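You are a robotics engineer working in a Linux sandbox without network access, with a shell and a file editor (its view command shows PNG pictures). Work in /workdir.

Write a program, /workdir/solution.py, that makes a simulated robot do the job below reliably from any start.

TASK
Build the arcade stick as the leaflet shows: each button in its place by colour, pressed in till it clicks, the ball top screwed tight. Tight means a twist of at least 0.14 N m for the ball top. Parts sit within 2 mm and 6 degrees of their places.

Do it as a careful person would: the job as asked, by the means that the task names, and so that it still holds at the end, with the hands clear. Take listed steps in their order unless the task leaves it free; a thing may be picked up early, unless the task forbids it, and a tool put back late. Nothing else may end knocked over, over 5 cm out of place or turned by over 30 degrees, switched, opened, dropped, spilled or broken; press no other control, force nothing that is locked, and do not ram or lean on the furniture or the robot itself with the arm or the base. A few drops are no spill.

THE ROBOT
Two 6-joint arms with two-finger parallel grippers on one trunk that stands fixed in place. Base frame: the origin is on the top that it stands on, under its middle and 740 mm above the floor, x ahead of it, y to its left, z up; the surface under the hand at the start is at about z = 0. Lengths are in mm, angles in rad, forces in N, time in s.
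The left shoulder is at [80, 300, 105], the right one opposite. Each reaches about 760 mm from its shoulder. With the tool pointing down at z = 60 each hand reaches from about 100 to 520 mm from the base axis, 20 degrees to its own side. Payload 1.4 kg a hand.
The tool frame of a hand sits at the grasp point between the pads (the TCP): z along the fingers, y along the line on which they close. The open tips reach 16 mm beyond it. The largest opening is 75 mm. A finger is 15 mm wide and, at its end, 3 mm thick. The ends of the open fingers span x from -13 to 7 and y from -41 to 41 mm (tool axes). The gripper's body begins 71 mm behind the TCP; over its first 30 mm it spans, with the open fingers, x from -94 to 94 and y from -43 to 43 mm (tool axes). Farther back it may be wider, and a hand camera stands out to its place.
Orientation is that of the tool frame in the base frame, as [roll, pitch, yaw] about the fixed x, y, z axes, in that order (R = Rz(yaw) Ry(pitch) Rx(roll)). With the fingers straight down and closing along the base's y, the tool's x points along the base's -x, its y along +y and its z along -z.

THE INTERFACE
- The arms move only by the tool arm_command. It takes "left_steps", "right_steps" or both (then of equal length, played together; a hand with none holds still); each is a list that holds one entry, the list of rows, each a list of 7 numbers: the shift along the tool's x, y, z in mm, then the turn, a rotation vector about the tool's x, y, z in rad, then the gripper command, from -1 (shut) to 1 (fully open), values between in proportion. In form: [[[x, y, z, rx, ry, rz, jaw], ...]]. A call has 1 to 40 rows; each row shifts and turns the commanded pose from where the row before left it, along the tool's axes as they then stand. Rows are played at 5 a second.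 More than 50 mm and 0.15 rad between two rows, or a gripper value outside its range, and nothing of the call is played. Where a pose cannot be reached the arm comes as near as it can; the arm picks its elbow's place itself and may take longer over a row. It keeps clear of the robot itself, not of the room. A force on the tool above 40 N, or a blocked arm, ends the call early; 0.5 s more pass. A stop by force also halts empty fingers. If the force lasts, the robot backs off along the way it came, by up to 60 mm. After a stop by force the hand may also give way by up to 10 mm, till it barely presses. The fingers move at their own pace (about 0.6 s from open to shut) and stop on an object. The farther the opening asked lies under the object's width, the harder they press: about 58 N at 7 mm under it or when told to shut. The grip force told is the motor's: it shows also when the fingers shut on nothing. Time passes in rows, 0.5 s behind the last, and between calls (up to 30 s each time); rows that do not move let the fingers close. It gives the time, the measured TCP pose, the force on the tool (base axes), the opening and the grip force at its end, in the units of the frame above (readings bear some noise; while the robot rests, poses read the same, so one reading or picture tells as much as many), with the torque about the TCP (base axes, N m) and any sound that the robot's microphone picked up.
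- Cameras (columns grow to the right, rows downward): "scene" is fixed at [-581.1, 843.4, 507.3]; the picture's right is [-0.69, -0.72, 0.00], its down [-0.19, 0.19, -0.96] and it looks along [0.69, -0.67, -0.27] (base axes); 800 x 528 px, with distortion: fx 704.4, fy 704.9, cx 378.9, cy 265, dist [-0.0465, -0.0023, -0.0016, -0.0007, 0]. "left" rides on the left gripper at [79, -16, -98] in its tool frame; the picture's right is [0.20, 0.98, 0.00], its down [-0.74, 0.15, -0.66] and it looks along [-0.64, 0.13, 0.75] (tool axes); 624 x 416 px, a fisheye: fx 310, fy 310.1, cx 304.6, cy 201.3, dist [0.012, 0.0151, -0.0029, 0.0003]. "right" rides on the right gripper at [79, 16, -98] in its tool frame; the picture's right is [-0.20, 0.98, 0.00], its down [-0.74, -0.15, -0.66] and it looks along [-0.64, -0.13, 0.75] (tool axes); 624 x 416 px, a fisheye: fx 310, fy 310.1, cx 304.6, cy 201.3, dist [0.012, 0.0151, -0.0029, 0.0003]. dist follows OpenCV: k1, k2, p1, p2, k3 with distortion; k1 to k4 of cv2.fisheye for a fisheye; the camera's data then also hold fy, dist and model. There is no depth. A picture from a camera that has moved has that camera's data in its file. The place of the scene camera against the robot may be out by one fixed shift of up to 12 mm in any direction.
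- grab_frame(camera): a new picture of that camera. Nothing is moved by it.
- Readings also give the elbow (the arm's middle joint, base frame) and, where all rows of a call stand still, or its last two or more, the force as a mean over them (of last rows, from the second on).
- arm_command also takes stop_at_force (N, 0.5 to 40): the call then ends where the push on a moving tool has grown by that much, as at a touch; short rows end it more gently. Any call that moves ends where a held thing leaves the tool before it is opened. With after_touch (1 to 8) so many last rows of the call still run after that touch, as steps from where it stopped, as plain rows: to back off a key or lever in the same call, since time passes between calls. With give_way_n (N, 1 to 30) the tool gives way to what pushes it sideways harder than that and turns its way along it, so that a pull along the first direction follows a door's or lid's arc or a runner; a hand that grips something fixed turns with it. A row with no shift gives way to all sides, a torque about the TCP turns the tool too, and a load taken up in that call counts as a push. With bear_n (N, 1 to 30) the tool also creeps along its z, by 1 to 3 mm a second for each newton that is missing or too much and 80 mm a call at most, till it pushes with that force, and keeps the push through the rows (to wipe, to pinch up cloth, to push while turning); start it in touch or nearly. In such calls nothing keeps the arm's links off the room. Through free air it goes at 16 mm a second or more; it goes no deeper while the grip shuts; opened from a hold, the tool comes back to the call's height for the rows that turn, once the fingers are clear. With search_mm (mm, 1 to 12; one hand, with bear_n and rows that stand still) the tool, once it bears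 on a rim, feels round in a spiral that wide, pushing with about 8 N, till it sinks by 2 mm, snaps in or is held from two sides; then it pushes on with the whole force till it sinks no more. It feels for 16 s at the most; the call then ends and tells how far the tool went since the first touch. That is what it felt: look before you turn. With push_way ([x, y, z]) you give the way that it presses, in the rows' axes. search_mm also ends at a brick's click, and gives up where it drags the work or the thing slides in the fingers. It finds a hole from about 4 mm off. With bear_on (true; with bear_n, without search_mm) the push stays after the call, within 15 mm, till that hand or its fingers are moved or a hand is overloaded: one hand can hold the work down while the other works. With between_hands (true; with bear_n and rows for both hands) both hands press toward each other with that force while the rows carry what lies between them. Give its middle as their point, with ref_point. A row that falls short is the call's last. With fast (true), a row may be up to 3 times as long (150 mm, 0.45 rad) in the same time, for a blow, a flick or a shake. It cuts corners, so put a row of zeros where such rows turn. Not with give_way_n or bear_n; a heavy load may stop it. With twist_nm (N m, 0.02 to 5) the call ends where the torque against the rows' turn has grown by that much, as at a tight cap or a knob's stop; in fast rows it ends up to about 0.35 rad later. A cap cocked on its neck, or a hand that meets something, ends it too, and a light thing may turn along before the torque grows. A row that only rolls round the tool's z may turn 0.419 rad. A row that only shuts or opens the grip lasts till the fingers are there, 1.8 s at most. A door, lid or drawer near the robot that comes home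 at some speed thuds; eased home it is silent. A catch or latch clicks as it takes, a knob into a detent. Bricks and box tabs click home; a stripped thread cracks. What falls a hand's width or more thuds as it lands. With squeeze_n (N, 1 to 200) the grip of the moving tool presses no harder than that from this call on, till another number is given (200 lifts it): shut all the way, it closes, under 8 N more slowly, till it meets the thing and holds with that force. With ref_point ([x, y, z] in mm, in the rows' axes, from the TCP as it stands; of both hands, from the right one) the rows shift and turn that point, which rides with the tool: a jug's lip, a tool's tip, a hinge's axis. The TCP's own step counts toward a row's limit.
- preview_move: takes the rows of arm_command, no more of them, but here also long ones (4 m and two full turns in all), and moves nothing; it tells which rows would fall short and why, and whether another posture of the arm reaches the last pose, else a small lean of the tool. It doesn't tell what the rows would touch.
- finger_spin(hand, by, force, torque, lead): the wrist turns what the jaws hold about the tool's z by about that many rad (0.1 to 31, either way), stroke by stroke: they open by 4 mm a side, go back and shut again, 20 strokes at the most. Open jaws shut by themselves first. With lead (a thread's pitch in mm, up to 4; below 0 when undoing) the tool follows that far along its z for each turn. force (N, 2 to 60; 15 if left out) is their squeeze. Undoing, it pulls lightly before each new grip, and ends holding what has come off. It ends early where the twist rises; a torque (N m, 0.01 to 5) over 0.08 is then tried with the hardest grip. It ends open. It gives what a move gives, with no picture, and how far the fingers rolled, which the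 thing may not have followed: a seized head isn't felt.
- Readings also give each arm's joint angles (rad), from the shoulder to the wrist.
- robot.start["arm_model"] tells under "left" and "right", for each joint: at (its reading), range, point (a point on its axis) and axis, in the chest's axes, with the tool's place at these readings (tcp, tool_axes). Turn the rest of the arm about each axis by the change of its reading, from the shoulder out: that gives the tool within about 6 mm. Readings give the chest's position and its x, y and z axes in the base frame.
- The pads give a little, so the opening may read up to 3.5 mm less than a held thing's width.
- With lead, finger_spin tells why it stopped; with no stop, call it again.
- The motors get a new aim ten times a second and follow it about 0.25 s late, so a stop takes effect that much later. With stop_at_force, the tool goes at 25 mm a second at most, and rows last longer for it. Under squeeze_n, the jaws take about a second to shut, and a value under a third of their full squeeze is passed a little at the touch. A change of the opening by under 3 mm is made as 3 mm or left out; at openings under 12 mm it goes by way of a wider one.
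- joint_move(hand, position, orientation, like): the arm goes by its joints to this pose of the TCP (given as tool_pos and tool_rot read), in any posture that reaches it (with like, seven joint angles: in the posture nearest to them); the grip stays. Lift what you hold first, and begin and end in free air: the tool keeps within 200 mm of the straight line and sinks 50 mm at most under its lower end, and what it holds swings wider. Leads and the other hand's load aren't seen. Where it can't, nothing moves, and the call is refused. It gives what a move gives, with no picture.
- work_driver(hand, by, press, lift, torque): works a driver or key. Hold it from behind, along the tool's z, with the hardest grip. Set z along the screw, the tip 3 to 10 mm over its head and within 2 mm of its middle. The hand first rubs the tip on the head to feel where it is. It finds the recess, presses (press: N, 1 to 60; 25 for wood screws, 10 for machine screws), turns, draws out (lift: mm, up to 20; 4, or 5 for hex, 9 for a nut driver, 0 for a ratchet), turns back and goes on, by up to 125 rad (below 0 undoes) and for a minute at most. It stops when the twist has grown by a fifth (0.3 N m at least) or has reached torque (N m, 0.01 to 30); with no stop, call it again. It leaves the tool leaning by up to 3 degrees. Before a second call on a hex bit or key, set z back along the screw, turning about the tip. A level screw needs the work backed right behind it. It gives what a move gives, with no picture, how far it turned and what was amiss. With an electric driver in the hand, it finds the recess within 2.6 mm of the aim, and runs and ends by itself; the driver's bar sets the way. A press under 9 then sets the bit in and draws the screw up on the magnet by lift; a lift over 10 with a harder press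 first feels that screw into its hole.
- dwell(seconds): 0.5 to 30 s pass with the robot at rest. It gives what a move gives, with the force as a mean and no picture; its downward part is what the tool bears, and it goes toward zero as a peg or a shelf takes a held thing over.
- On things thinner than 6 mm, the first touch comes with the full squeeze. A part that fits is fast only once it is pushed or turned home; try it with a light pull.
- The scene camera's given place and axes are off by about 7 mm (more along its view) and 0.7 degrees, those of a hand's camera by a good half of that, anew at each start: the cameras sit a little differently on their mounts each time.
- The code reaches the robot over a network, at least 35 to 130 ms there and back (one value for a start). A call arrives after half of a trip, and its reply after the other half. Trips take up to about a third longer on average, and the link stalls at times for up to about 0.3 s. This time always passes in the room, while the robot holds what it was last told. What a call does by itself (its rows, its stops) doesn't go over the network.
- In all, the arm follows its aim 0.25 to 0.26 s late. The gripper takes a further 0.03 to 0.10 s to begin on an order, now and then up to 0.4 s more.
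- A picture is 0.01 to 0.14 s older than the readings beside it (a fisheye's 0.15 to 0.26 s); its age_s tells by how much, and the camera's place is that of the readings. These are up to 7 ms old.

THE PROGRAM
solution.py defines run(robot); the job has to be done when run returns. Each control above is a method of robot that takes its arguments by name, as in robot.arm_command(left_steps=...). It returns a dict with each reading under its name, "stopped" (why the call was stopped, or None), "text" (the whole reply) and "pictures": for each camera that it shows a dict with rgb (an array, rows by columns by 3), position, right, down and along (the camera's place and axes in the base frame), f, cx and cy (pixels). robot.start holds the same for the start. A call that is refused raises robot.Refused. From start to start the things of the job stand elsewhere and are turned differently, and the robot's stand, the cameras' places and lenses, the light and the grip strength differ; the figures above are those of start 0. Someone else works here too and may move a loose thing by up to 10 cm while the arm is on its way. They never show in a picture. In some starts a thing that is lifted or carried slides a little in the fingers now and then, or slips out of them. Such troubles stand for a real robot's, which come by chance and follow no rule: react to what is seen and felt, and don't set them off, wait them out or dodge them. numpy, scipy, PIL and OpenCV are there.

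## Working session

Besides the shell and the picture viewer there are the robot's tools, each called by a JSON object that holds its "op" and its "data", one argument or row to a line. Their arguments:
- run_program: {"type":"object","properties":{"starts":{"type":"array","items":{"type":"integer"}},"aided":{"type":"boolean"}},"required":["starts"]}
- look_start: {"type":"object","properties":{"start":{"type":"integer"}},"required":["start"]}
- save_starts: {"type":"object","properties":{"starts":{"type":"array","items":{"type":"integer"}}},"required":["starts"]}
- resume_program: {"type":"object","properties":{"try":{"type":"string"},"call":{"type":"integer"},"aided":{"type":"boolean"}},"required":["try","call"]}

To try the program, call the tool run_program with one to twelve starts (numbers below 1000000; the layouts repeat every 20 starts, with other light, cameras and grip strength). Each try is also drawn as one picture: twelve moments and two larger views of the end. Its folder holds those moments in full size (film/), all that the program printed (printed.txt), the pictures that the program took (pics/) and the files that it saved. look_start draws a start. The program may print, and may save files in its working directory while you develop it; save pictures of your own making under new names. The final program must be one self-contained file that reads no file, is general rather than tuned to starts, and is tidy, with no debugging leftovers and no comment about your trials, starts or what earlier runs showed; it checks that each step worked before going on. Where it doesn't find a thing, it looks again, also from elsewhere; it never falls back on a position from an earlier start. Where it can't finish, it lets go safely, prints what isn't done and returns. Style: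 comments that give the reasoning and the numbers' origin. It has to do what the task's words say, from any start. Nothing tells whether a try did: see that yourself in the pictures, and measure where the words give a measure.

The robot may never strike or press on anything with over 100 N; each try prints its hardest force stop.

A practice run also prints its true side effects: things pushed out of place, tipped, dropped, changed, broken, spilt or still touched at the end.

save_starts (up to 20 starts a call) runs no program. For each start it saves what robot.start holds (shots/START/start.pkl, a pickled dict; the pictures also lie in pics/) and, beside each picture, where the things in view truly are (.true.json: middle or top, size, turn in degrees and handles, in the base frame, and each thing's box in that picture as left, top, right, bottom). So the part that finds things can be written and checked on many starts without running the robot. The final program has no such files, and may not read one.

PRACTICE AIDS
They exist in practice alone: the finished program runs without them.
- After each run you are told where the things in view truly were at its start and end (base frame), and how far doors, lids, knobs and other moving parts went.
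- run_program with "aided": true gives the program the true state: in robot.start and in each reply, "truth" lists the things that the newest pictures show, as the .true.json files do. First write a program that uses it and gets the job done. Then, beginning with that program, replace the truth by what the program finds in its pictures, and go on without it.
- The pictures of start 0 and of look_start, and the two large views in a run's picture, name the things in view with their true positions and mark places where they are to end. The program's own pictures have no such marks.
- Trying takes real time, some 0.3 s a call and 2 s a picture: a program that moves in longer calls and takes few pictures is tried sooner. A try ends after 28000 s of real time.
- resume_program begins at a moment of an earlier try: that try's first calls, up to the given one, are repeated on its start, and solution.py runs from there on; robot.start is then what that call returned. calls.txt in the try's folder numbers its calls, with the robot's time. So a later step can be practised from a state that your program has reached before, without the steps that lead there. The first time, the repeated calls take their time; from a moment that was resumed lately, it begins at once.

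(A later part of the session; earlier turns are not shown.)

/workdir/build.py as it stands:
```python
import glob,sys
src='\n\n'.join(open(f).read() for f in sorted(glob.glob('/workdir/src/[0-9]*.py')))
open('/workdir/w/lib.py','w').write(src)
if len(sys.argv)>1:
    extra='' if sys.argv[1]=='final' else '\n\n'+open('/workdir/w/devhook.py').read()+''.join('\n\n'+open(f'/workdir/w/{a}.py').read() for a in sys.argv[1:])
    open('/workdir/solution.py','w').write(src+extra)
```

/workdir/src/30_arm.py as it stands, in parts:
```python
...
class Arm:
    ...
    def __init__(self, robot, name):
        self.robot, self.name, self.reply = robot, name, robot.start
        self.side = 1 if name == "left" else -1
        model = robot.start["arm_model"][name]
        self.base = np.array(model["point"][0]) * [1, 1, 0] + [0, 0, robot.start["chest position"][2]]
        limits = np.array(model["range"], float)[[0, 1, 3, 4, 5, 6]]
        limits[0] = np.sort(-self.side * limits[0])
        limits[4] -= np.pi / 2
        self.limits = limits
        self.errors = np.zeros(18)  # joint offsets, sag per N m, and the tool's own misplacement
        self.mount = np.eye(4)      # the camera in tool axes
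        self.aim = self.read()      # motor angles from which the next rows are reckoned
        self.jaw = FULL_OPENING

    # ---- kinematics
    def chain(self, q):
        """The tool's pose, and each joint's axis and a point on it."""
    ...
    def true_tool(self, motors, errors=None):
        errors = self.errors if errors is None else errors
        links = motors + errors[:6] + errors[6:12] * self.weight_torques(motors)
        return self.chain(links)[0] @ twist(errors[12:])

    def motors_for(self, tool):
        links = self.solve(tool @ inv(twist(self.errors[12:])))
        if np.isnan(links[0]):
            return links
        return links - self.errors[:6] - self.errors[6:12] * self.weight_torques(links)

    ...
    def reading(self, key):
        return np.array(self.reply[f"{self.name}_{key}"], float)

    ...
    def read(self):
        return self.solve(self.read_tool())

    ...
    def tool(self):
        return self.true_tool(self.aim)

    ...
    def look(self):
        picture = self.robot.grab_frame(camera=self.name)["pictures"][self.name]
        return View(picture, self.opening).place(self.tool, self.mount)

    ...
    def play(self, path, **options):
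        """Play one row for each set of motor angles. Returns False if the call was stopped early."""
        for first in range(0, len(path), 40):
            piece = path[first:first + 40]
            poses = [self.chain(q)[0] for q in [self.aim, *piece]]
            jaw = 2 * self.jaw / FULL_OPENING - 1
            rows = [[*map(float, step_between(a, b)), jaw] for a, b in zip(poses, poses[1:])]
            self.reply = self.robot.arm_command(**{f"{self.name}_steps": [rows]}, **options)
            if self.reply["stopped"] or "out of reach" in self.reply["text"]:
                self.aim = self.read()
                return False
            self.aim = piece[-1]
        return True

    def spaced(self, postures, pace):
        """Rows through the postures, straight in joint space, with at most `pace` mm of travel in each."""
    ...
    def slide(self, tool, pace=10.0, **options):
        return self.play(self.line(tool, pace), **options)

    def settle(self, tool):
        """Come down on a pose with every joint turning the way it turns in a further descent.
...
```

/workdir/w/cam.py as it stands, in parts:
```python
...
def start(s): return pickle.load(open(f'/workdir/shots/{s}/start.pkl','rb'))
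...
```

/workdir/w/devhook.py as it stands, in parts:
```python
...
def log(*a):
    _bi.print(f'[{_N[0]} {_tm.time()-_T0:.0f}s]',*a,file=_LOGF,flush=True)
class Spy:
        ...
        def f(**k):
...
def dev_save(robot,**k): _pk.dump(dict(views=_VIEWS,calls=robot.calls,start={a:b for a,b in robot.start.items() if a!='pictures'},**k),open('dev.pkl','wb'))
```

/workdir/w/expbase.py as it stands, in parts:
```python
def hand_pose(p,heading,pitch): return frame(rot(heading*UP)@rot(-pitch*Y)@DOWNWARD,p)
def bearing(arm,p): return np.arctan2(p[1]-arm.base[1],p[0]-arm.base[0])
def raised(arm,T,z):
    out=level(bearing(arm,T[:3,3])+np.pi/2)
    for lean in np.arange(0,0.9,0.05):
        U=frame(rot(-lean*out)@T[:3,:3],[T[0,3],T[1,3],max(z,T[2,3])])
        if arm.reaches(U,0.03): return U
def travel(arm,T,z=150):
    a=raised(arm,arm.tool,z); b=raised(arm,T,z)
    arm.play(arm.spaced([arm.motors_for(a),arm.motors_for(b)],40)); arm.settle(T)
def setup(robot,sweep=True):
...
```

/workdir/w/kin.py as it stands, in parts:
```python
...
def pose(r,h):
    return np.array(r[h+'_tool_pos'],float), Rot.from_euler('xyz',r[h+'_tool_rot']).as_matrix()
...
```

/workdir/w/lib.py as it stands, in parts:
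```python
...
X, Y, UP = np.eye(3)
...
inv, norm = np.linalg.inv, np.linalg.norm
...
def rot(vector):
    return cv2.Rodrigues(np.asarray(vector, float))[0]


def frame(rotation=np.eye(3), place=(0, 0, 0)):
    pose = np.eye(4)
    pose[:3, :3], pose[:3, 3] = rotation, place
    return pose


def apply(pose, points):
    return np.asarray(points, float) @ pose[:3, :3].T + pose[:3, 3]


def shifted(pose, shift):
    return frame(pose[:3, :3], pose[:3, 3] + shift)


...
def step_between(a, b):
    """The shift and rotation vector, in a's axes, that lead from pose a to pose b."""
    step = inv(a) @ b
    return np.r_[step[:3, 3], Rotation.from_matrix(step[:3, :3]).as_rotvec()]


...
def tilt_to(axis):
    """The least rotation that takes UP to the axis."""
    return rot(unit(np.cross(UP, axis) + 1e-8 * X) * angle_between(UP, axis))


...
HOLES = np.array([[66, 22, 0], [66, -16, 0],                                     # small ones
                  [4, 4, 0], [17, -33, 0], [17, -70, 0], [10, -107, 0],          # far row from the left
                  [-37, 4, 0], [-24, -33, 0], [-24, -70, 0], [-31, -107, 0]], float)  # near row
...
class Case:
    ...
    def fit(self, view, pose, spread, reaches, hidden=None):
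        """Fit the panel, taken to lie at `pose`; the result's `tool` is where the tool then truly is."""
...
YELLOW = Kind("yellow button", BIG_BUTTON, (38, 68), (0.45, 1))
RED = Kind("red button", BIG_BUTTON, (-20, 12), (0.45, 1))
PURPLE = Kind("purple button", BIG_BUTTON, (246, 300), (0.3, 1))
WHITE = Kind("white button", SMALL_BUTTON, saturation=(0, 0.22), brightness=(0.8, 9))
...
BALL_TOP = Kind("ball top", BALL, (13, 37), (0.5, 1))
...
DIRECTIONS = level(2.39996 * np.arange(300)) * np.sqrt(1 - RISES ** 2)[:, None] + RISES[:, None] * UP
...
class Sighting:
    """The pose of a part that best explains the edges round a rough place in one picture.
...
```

View /workdir/w/a.png

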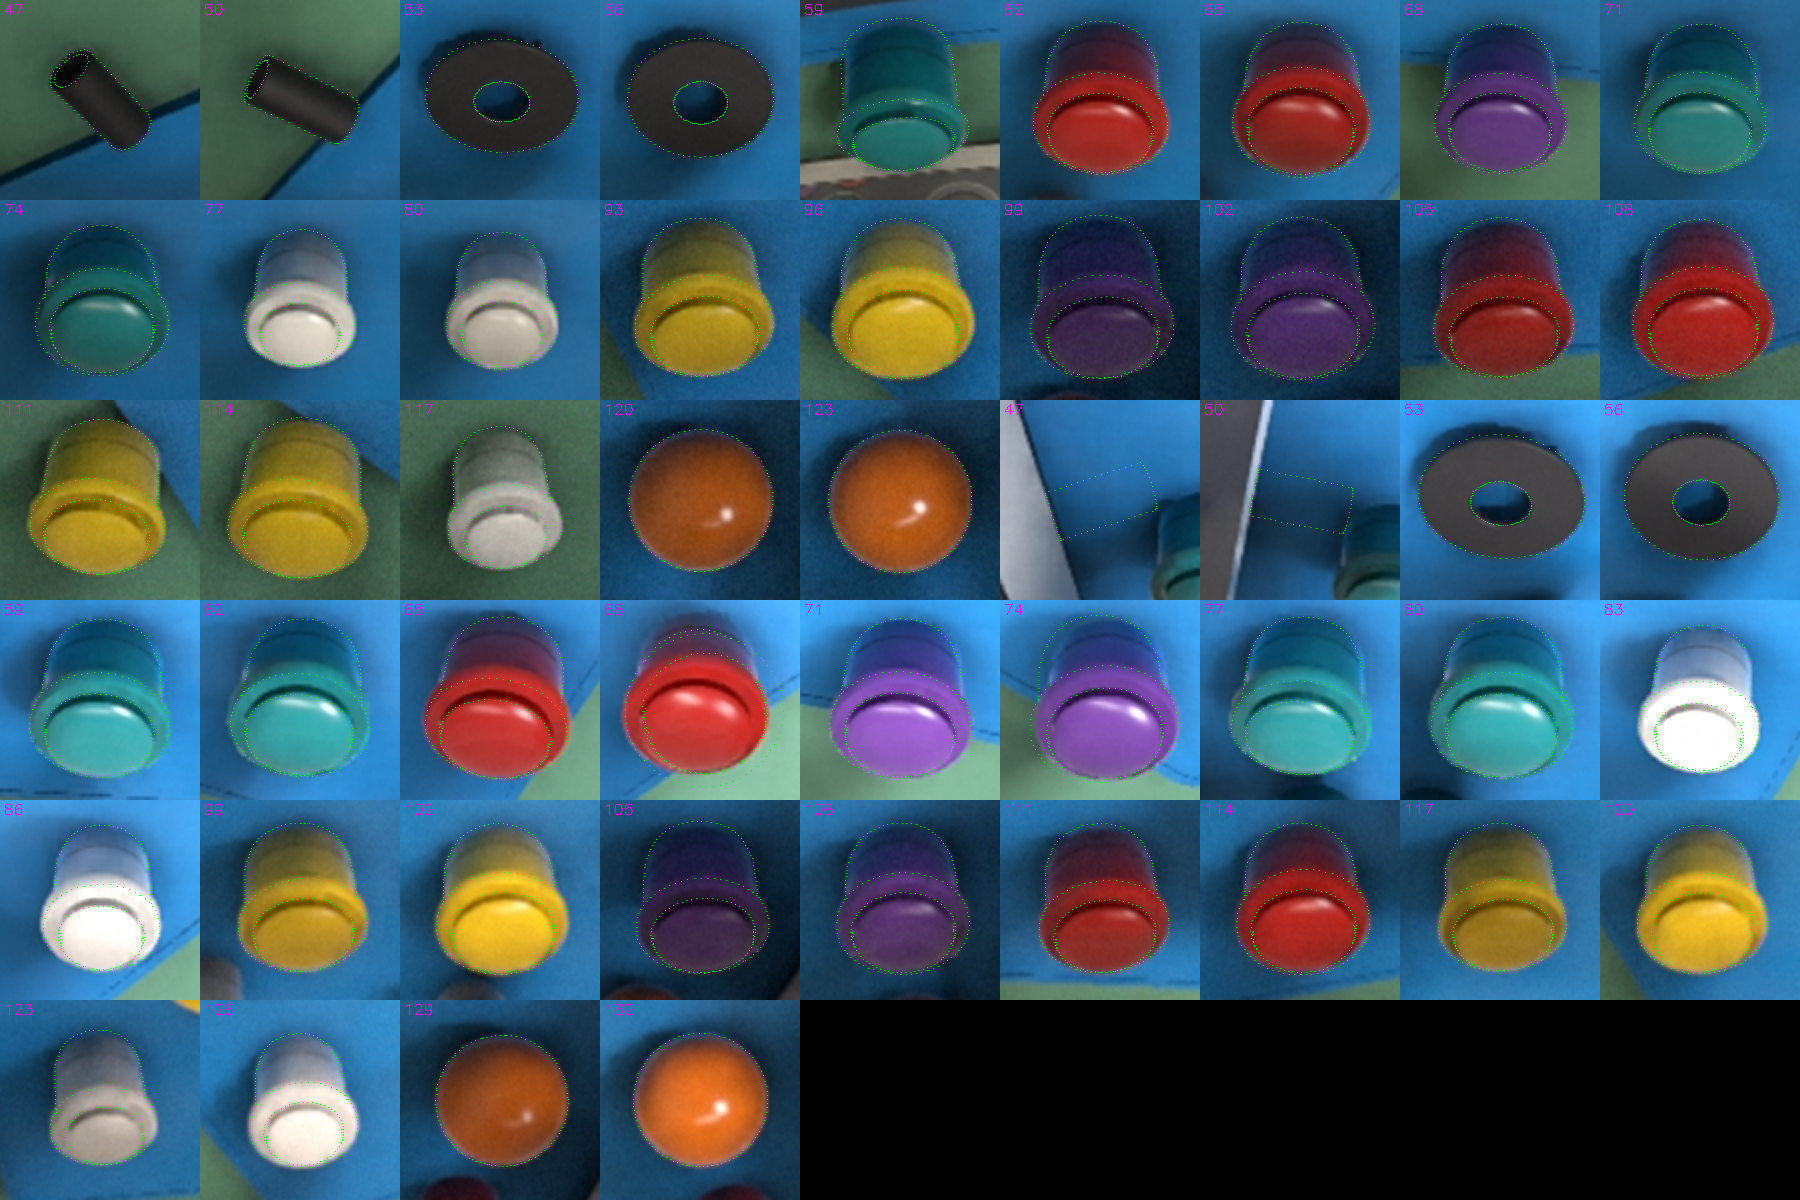

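```bash
cd /workdir && cat runs/006_start13/dev.txt | cut -c1-200 | grep -v '^\[.*\] \[\[' | grep -v '^ \[' | head -70
```

```text
[0 0s] True
[0 0s] True
[4 5s] sight left None
[6 7s] sight left None
[8 8s] sight left (182, np.float64(0.9333333333333333))
[8 8s] [ 0.  0. -0.] [ 0. -0. -0.] [335.45  37.23  56.  ]
[10 10s] sight left (659, np.float64(0.9850523168908819))
[10 10s] [-5.49  5.44 -0.17] [-0.99 -0.25 -0.43] [340.43  36.94  56.  ]
[12 11s] sight left (808, np.float64(0.9853658536585366))
[12 11s] [-0.12  0.07 -1.66] [-0.3  -0.39 -0.07] [339.07  37.99  56.  ]
[14 13s] sight left (721, np.float64(0.9351491569390402))
[14 13s] [ 1.64  1.27 -2.91] [-0.38 -0.3  -0.25] [338.73  37.83  56.  ]
[16 16s] sight left (704, np.float64(0.9238845144356955))
[16 16s] [-0.23 -2.9  -1.51] [0.51 0.13 0.  ] [338.43  37.02  56.  ]
[18 19s] sight left (725, np.float64(0.964095744680851))
[18 19s] [-0.22 -0.01 -1.07] [-0.13 -0.1  -0.05] [338.48  36.65  56.  ]
[20 22s] sight left (745, np.float64(0.9920106524633822))
[20 22s] [-0.1  -0.96  0.42] [ 0.08 -0.02  0.11] [338.31  36.36  56.  ]
[22 24s] sight left (671, np.float64(0.9217032967032966))
[22 24s] [-0.34  0.77 -0.54] [-0.12 -0.06  0.2 ] [338.4   36.25  56.  ]
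[25 28s] sight right None
[27 31s] sight right None
[29 33s] sight right None
[31 36s] sight right (464, np.float64(0.7318611987381703))
[31 36s] [  6.37 -12.89   3.08] [-0.41  1.98 -0.06] [340.91  38.16  56.  ]
[33 39s] sight right (663, np.float64(0.8588082901554405))
[33 39s] [ 2.09 -2.67 -0.3 ] [-0.1  -0.06  0.08] [341.27  38.97  56.  ]
[35 41s] sight right (676, np.float64(0.9260273972602739))
[35 41s] [ 4.68 -1.32 -0.11] [ 0.49 -0.42  0.2 ] [341.89  40.84  56.  ]
[37 45s] sight right (632, np.float64(0.8777777777777778))
[37 45s] [-3.79  0.08 -3.33] [-0.   -0.72  0.05] [342.24  41.44  56.  ]
[39 47s] sight right (735, np.float64(0.9423076923076923))
[39 47s] [-1.82 -1.52 -1.2 ] [0.2  0.86 0.15] [342.27  41.53  56.  ]
[41 51s] sight right (683, np.float64(0.9082446808510638))
[41 51s] [-0.41  1.3   0.23] [-0.27 -0.3   0.19] [342.29  41.65  56.  ]
[43 53s] sight right (579, np.float64(0.8403483309143687))
[43 53s] [ 0.07  0.06 -0.3 ] [ 0.1  -0.06 -0.16] [342.36  41.75  56.  ]
[89 94s] sight left (662, np.float64(0.9807407407407407))
[89 94s] [ 1.23 -0.64  1.49] [-0.12  0.17  0.21] [342.33  41.45  56.  ]
[92 96s] sight left (598, np.float64(0.9723577235772358))
[92 97s] [ 0.55 -1.55  1.42] [0.08 0.25 0.1 ] [342.65  40.79  56.  ]
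[95 100s] sight left (532, np.float64(0.9516994633273703))
[95 100s] [ 0.27  1.03 -0.95] [-0.05 -0.07 -0.01] [342.45  40.86  56.  ]
```

```bash
cd /workdir && python3 - <<'E'
s=open('src/30_arm.py').read()
s=s.replace('''        self.aim = self.read()      # motor angles from which the next rows are reckoned
''','''        self.aim = self.read()      # where the motors are taken to be
        self.lead = np.zeros(6)     # how far their command runs ahead of that, to make up for friction
''')
s=s.replace("poses = [self.chain(q)[0] for q in [self.aim, *piece]]","poses = [self.chain(q + self.lead)[0] for q in [self.aim, *piece]]")
s=s.replace('''                self.aim = self.read()
                return False''','''                self.aim, self.lead = self.read(), np.zeros(6)
                return False''')
s=s.replace('''        self.aim = self.read()

    def set_jaw''','''        self.take_reading()

    def take_reading(self):
        self.aim, self.lead = self.read(), self.aim + self.lead - self.read()

    def set_jaw''')
open('src/30_arm.py','w').write(s)
E
cat > w/exp3.py <<'E'
def tr(robot,name,p):
    L=[t for t in robot.truth if name in t['name']]
    return L and min(L,key=lambda t:norm(np.array(t['centre'])-p))
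def near(axis,ang): return DIRECTIONS[DIRECTIONS[:,2]>np.cos(ang)]@tilt_to(axis).T
def st(a): return f"{a.true_tool(a.read())[:3,3]} cmd {a.tool[:3,3]} F {a.reading('wrist_force')} M {a.reading('moment')} dq {(a.aim+a.lead-a.read())*1000}"
def pick(robot,a,K,p,grip,pitch=0.3,dh=0,squeeze=30,depth=7):
    U=hand_pose(p+grip*UP,bearing(a,p)+dh,pitch)@frame(place=[2.5,0,-depth])
    a.jaw=2*K.shape.radius+20
    travel(a,shifted(U,32*UP),135)
    for i in range(3):
        v=a.look(); s=Sighting(v,K,p,near(UP,0.5) if K is not BALL_TOP else [UP],22,floor=5); p=s.pose[:3,3]
        U=hand_pose(apply(s.pose,grip*UP),bearing(a,p)+dh,pitch)@frame(place=[2.5,0,-depth])
        e=shifted(U,32*UP)[:3,3]-v.tool[:3,3]; log('see',K.name,s.score,s.share,p,s.pose[:3,2],'err',e,a.lead*1000)
        if norm(e[:2])<1: break
        a.settle(shifted(U,32*UP))
    a.slide(U,8); log('down',st(a)); a.look(); log(tr(robot,K.name,p))
    a.set_jaw(0,squeeze); log('shut',a.opening,a.reading('grasp_force'),st(a)); a.look(); log(tr(robot,K.name,p))
    held=inv(U)@s.pose
    a.slide(shifted(U,50*UP),15)
    return held
def in_hand(v,K,held):
    P=v.tool@held
    s=Sighting(v,K,P[:3,3],near(P[:3,2],0.4),8); h=inv(v.tool)@s.pose
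    log('held',s.score,s.share,h[:3,3],h[:3,2]); return h
def aim_at(robot,a,case,K,held,spot,z):
    def wanted(T,C):
        P=T@held; R=tilt_to(C[:3,2])@tilt_to(P[:3,2]).T@T[:3,:3]
        return frame(R,apply(C,spot+z*UP)-R@held[:3,3])
    p=apply(case.pose,spot); T0=a.tool
    T=frame(rot((bearing(a,p)-np.arctan2(-T0[1,0],-T0[0,0]))*UP))@T0
    travel(a,shifted(wanted(T,case.pose),4*UP),145)
    for i in range(5):
        v=a.look(); held=in_hand(v,K,held); f=case.fit(v,case.pose,[6]*3+[0.03]*3,(10,8,6,4,3,2,2))
        W=wanted(v.tool,f.case); e=step_between(v.tool,W); B=inv(f.case)@v.tool@held
        log('aim',f.found,f.share,e[:3],np.degrees(e[3:]),'part',B[:3,3]-spot,B[:3,2],tr(robot,K.name,p))
        if norm((apply(B,[0,0,-K.shape.height/2])-spot)[:2])<0.6 and i>0: break
        a.settle(W)
    return held,B
def run(robot):
    robot=Spy(robot)
    try:
        arms,case,sight=setup(robot,False)
        T={}
        for v in _VIEWS:
            for t in v['truth']: T[t['name'],tuple(t['centre'])]=t
        for t in robot.start['truth']: T[t['name'],tuple(t['centre'])]=t
        c=np.array([k[1] for k in T if 'case' in k[0]][0]); off=(case.pose[:3,3]-c)*[1,1,0]
        for a,K,hole,mode in ((arms[0],WHITE,0,0),(arms[0],RED,6,1),(arms[1],YELLOW,8,0),(arms[1],PURPLE,5,1)):
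            robot.tag=K.name
            p=np.array([k[1] for k in T if K.name in k[0] and (k[1][1]-c[1])*a.side>0][0])+off
            held=pick(robot,a,K,p,10.3,dh=-0.9*a.side*0 if K is not PURPLE else -0.37)
            held,B=aim_at(robot,a,case,K,held,HOLES[hole],16+4)
            T0=a.tool; z0=B[2,3]-16
            for d in (-1,2,5,8,11):
                a.slide(shifted(T0,-(z0+d)*UP),3); log('in',d,st(a))
            v=a.look(); in_hand(v,K,held); log(tr(robot,K.name,T0[:3,3]))
            a.set_jaw(2*K.shape.radius+6); a.look(); log(tr(robot,K.name,T0[:3,3]))
            a.slide(shifted(T0,5*UP)); a.set_jaw(0)
            P=hand_pose(apply(case.pose,HOLES[hole]+22*UP),bearing(a,T0[:3,3]),0.0)@frame(place=[0,0,-15.5])
            a.settle(P); a.look()
            if mode==0:
                for d in range(3,40,3):
                    ok=a.slide(shifted(P,-d*UP),3); log('press',22-d,st(a))
                    if not ok or abs(a.reading('wrist_force')[2])>32: break
            else:
                robot.loud=True
                a.play([a.aim]*10,bear_n=15); log(st(a)); a.look(); log(tr(robot,K.name,T0[:3,3]))
                a.play([a.aim]*10,bear_n=28); log(st(a))
                a.play([a.aim]*3); log(st(a))
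                robot.loud=False
                a.aim=a.read(); a.lead*=0
            a.look(); log(tr(robot,K.name,T0[:3,3]))
            a.slide(shifted(P,10*UP)); log(st(a)); a.set_jaw(60); a.look(); log(tr(robot,K.name,T0[:3,3]))
            if mode: a.play(a.spaced([a.motors_for(raised(a,a.tool,150)),np.array([a.side*0.5,0.0,1.3,1.45,0,0])],40))
    except Exception: log(_tb.format_exc()); print(_tb.format_exc())
    dev_save(robot,case=case.pose)
E
python3 build.py expbase exp3
```

```text
(no output)
```

{"op": "run_program", "data": {
  "starts": [1,13],
  "aided": true
}}

```text
start 1: the program ran to its end; ended at 97 s after 61 calls; force stops 0; side effects: none; picture: runs/007_start1/film.png
truly, at the start (base frame, mm): shaft sleeve middle [386.0, 276.0, 17.0], turned -178.0 degrees; dust washer middle [245.0, 206.0, 12.0], turned -90.0 degrees; teal button middle [430.0, 176.0, 20.0], turned -90.0 degrees; yellow button middle [390.0, -298.0, 20.0], turned 45.0 degrees; red button middle [276.0, 310.0, 19.0], turned 74.0 degrees; purple button middle [305.0, -204.0, 20.0], turned -90.0 degrees; red button middle [483.0, -193.0, 20.0], turned -102.0 degrees; purple button middle [484.0, 312.0, 19.0], turned -74.0 degrees; yellow button middle [289.0, -273.0, 20.0], turned -135.0 degrees; teal button middle [363.0, 185.0, 20.0], turned 14.0 degrees; small white button middle [403.0, 240.0, 20.0], turned -20.0 degrees; small white button middle [530.0, -286.0, 16.0], turned 120.0 degrees; ball top middle [370.0, -204.0, 21.0], turned -90.0 degrees; microfibre cloth middle [335.0, 462.0, 15.0], its own corners [[419.0, 430.0, 9.0], [357.0, 485.0, 1.0], [215.0, 510.0, 1.0], [357.0, 359.0, 1.0]], 26% lying open; arcade stick case middle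 [350.0, -14.0, 48.0], turned -90.0 degrees; arcade kit mat middle [350.0, -14.0, 7.0], turned -90.0 degrees
truly, at the end (base frame, mm): shaft sleeve middle [386.0, 276.0, 17.0], turned -178.0 degrees; dust washer middle [245.0, 206.0, 12.0], turned -90.0 degrees; teal button middle [430.0, 176.0, 20.0], turned -90.0 degrees; yellow button middle [390.0, -298.0, 20.0], turned 45.0 degrees; red button middle [276.0, 310.0, 19.0], turned 74.0 degrees; purple button middle [305.0, -204.0, 20.0], turned -90.0 degrees; red button middle [483.0, -193.0, 20.0], turned -102.0 degrees; purple button middle [484.0, 312.0, 19.0], turned -74.0 degrees; yellow button middle [289.0, -273.0, 20.0], turned -135.0 degrees; teal button middle [363.0, 185.0, 20.0], turned 14.0 degrees; small white button middle [416.0, 8.0, 49.0], turned -42.0 degrees; small white button middle [530.0, -286.0, 16.0], turned 120.0 degrees; ball top middle [370.0, -204.0, 21.0], turned -90.0 degrees; arcade stick case middle [350.0, -14.0, 48.0], turned -90.0 degrees; arcade kit mat middle [350.0, -14.0, 7.0], turned -90.0 degrees; arcade stick leaflet middle [621.0, 3.0, 133.0], turned -89.0 degrees
Traceback (most recent call last):
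  File "solution.py", line 858, in run
    a.settle(P); a.look()
    ~~~~~~~~^^^
  File "solution.py", line 376, in settle
    path = self.spaced([away], 25.0) + [goal + (away - goal) * share for share in (1, 0.6, 0.3, 0.12, 0, 0)]
           ~~~~~~~~~~~^^^^^^^^^^^^^^
  File "solution.py", line 341, in spaced
    raise Trouble(f"a pose is out of the {self.name} arm's reach")
<run_path>.Trouble: a pose is out of the left arm's reach

start 13: the program ran to its end; ended at 273 s after 221 calls; force stops 0; side effects: none; picture: runs/007_start13/film.png
truly, at the start (base frame, mm): shaft sleeve middle [324.0, 203.0, 17.0], turned 26.0 degrees; dust washer middle [245.0, 256.0, 12.0], turned -90.0 degrees; teal button middle [430.0, 226.0, 20.0], turned -90.0 degrees; yellow button middle [370.0, -219.0, 20.0], turned -90.0 degrees; red button middle [261.0, 331.0, 20.0], turned 11.0 degrees; purple button middle [305.0, -154.0, 20.0], turned -90.0 degrees; red button middle [435.0, -154.0, 20.0], turned -90.0 degrees; purple button middle [468.0, 304.0, 20.0], turned -100.0 degrees; yellow button middle [249.0, -248.0, 20.0], turned -90.0 degrees; teal button middle [365.0, 226.0, 20.0], turned -90.0 degrees; small white button middle [370.0, 320.0, 20.0], turned -17.0 degrees; small white button middle [421.0, -248.0, 20.0], turned 87.0 degrees; ball top middle [370.0, -154.0, 21.0], turned -90.0 degrees; microfibre cloth middle [335.0, 512.0, 15.0], its own corners [[419.0, 480.0, 9.0], [357.0, 535.0, 1.0], [215.0, 560.0, 1.0], [357.0, 409.0, 1.0]], 26% lying open; arcade stick case middle [350.0, 36.0, 48.0], turned -90.0 degrees; arcade kit mat middle [350.0, 36.0, 7.0], turned -90.0 degrees
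truly, at the end (base frame, mm): shaft sleeve middle [324.0, 203.0, 17.0], turned 26.0 degrees; dust washer middle [245.0, 256.0, 12.0], turned -90.0 degrees; teal button middle [430.0, 226.0, 20.0], turned -90.0 degrees; yellow button middle [326.0, -34.0, 48.0], turned -61.0 degrees; red button middle [261.0, 331.0, 20.0], turned 11.0 degrees; purple button middle [356.0, -72.0, 65.0], turned -69.0 degrees; red button middle [435.0, -154.0, 20.0], turned -90.0 degrees; purple button middle [468.0, 304.0, 20.0], turned -100.0 degrees; yellow button middle [249.0, -248.0, 20.0], turned -90.0 degrees; teal button middle [365.0, 226.0, 20.0], turned -90.0 degrees; small white button middle [416.0, 58.0, 48.0], turned -56.0 degrees; small white button middle [421.0, -248.0, 20.0], turned 87.0 degrees; ball top middle [370.0, -154.0, 21.0], turned -90.0 degrees; microfibre cloth middle [335.0, 512.0, 15.0], its own corners [[419.0, 480.0, 9.0], [357.0, 535.0, 1.0], [215.0, 560.0, 1.0], [357.0, 409.0, 1.0]], 26% lying open; arcade stick case middle [350.0, 36.0, 48.0], turned -90.0 degrees
```

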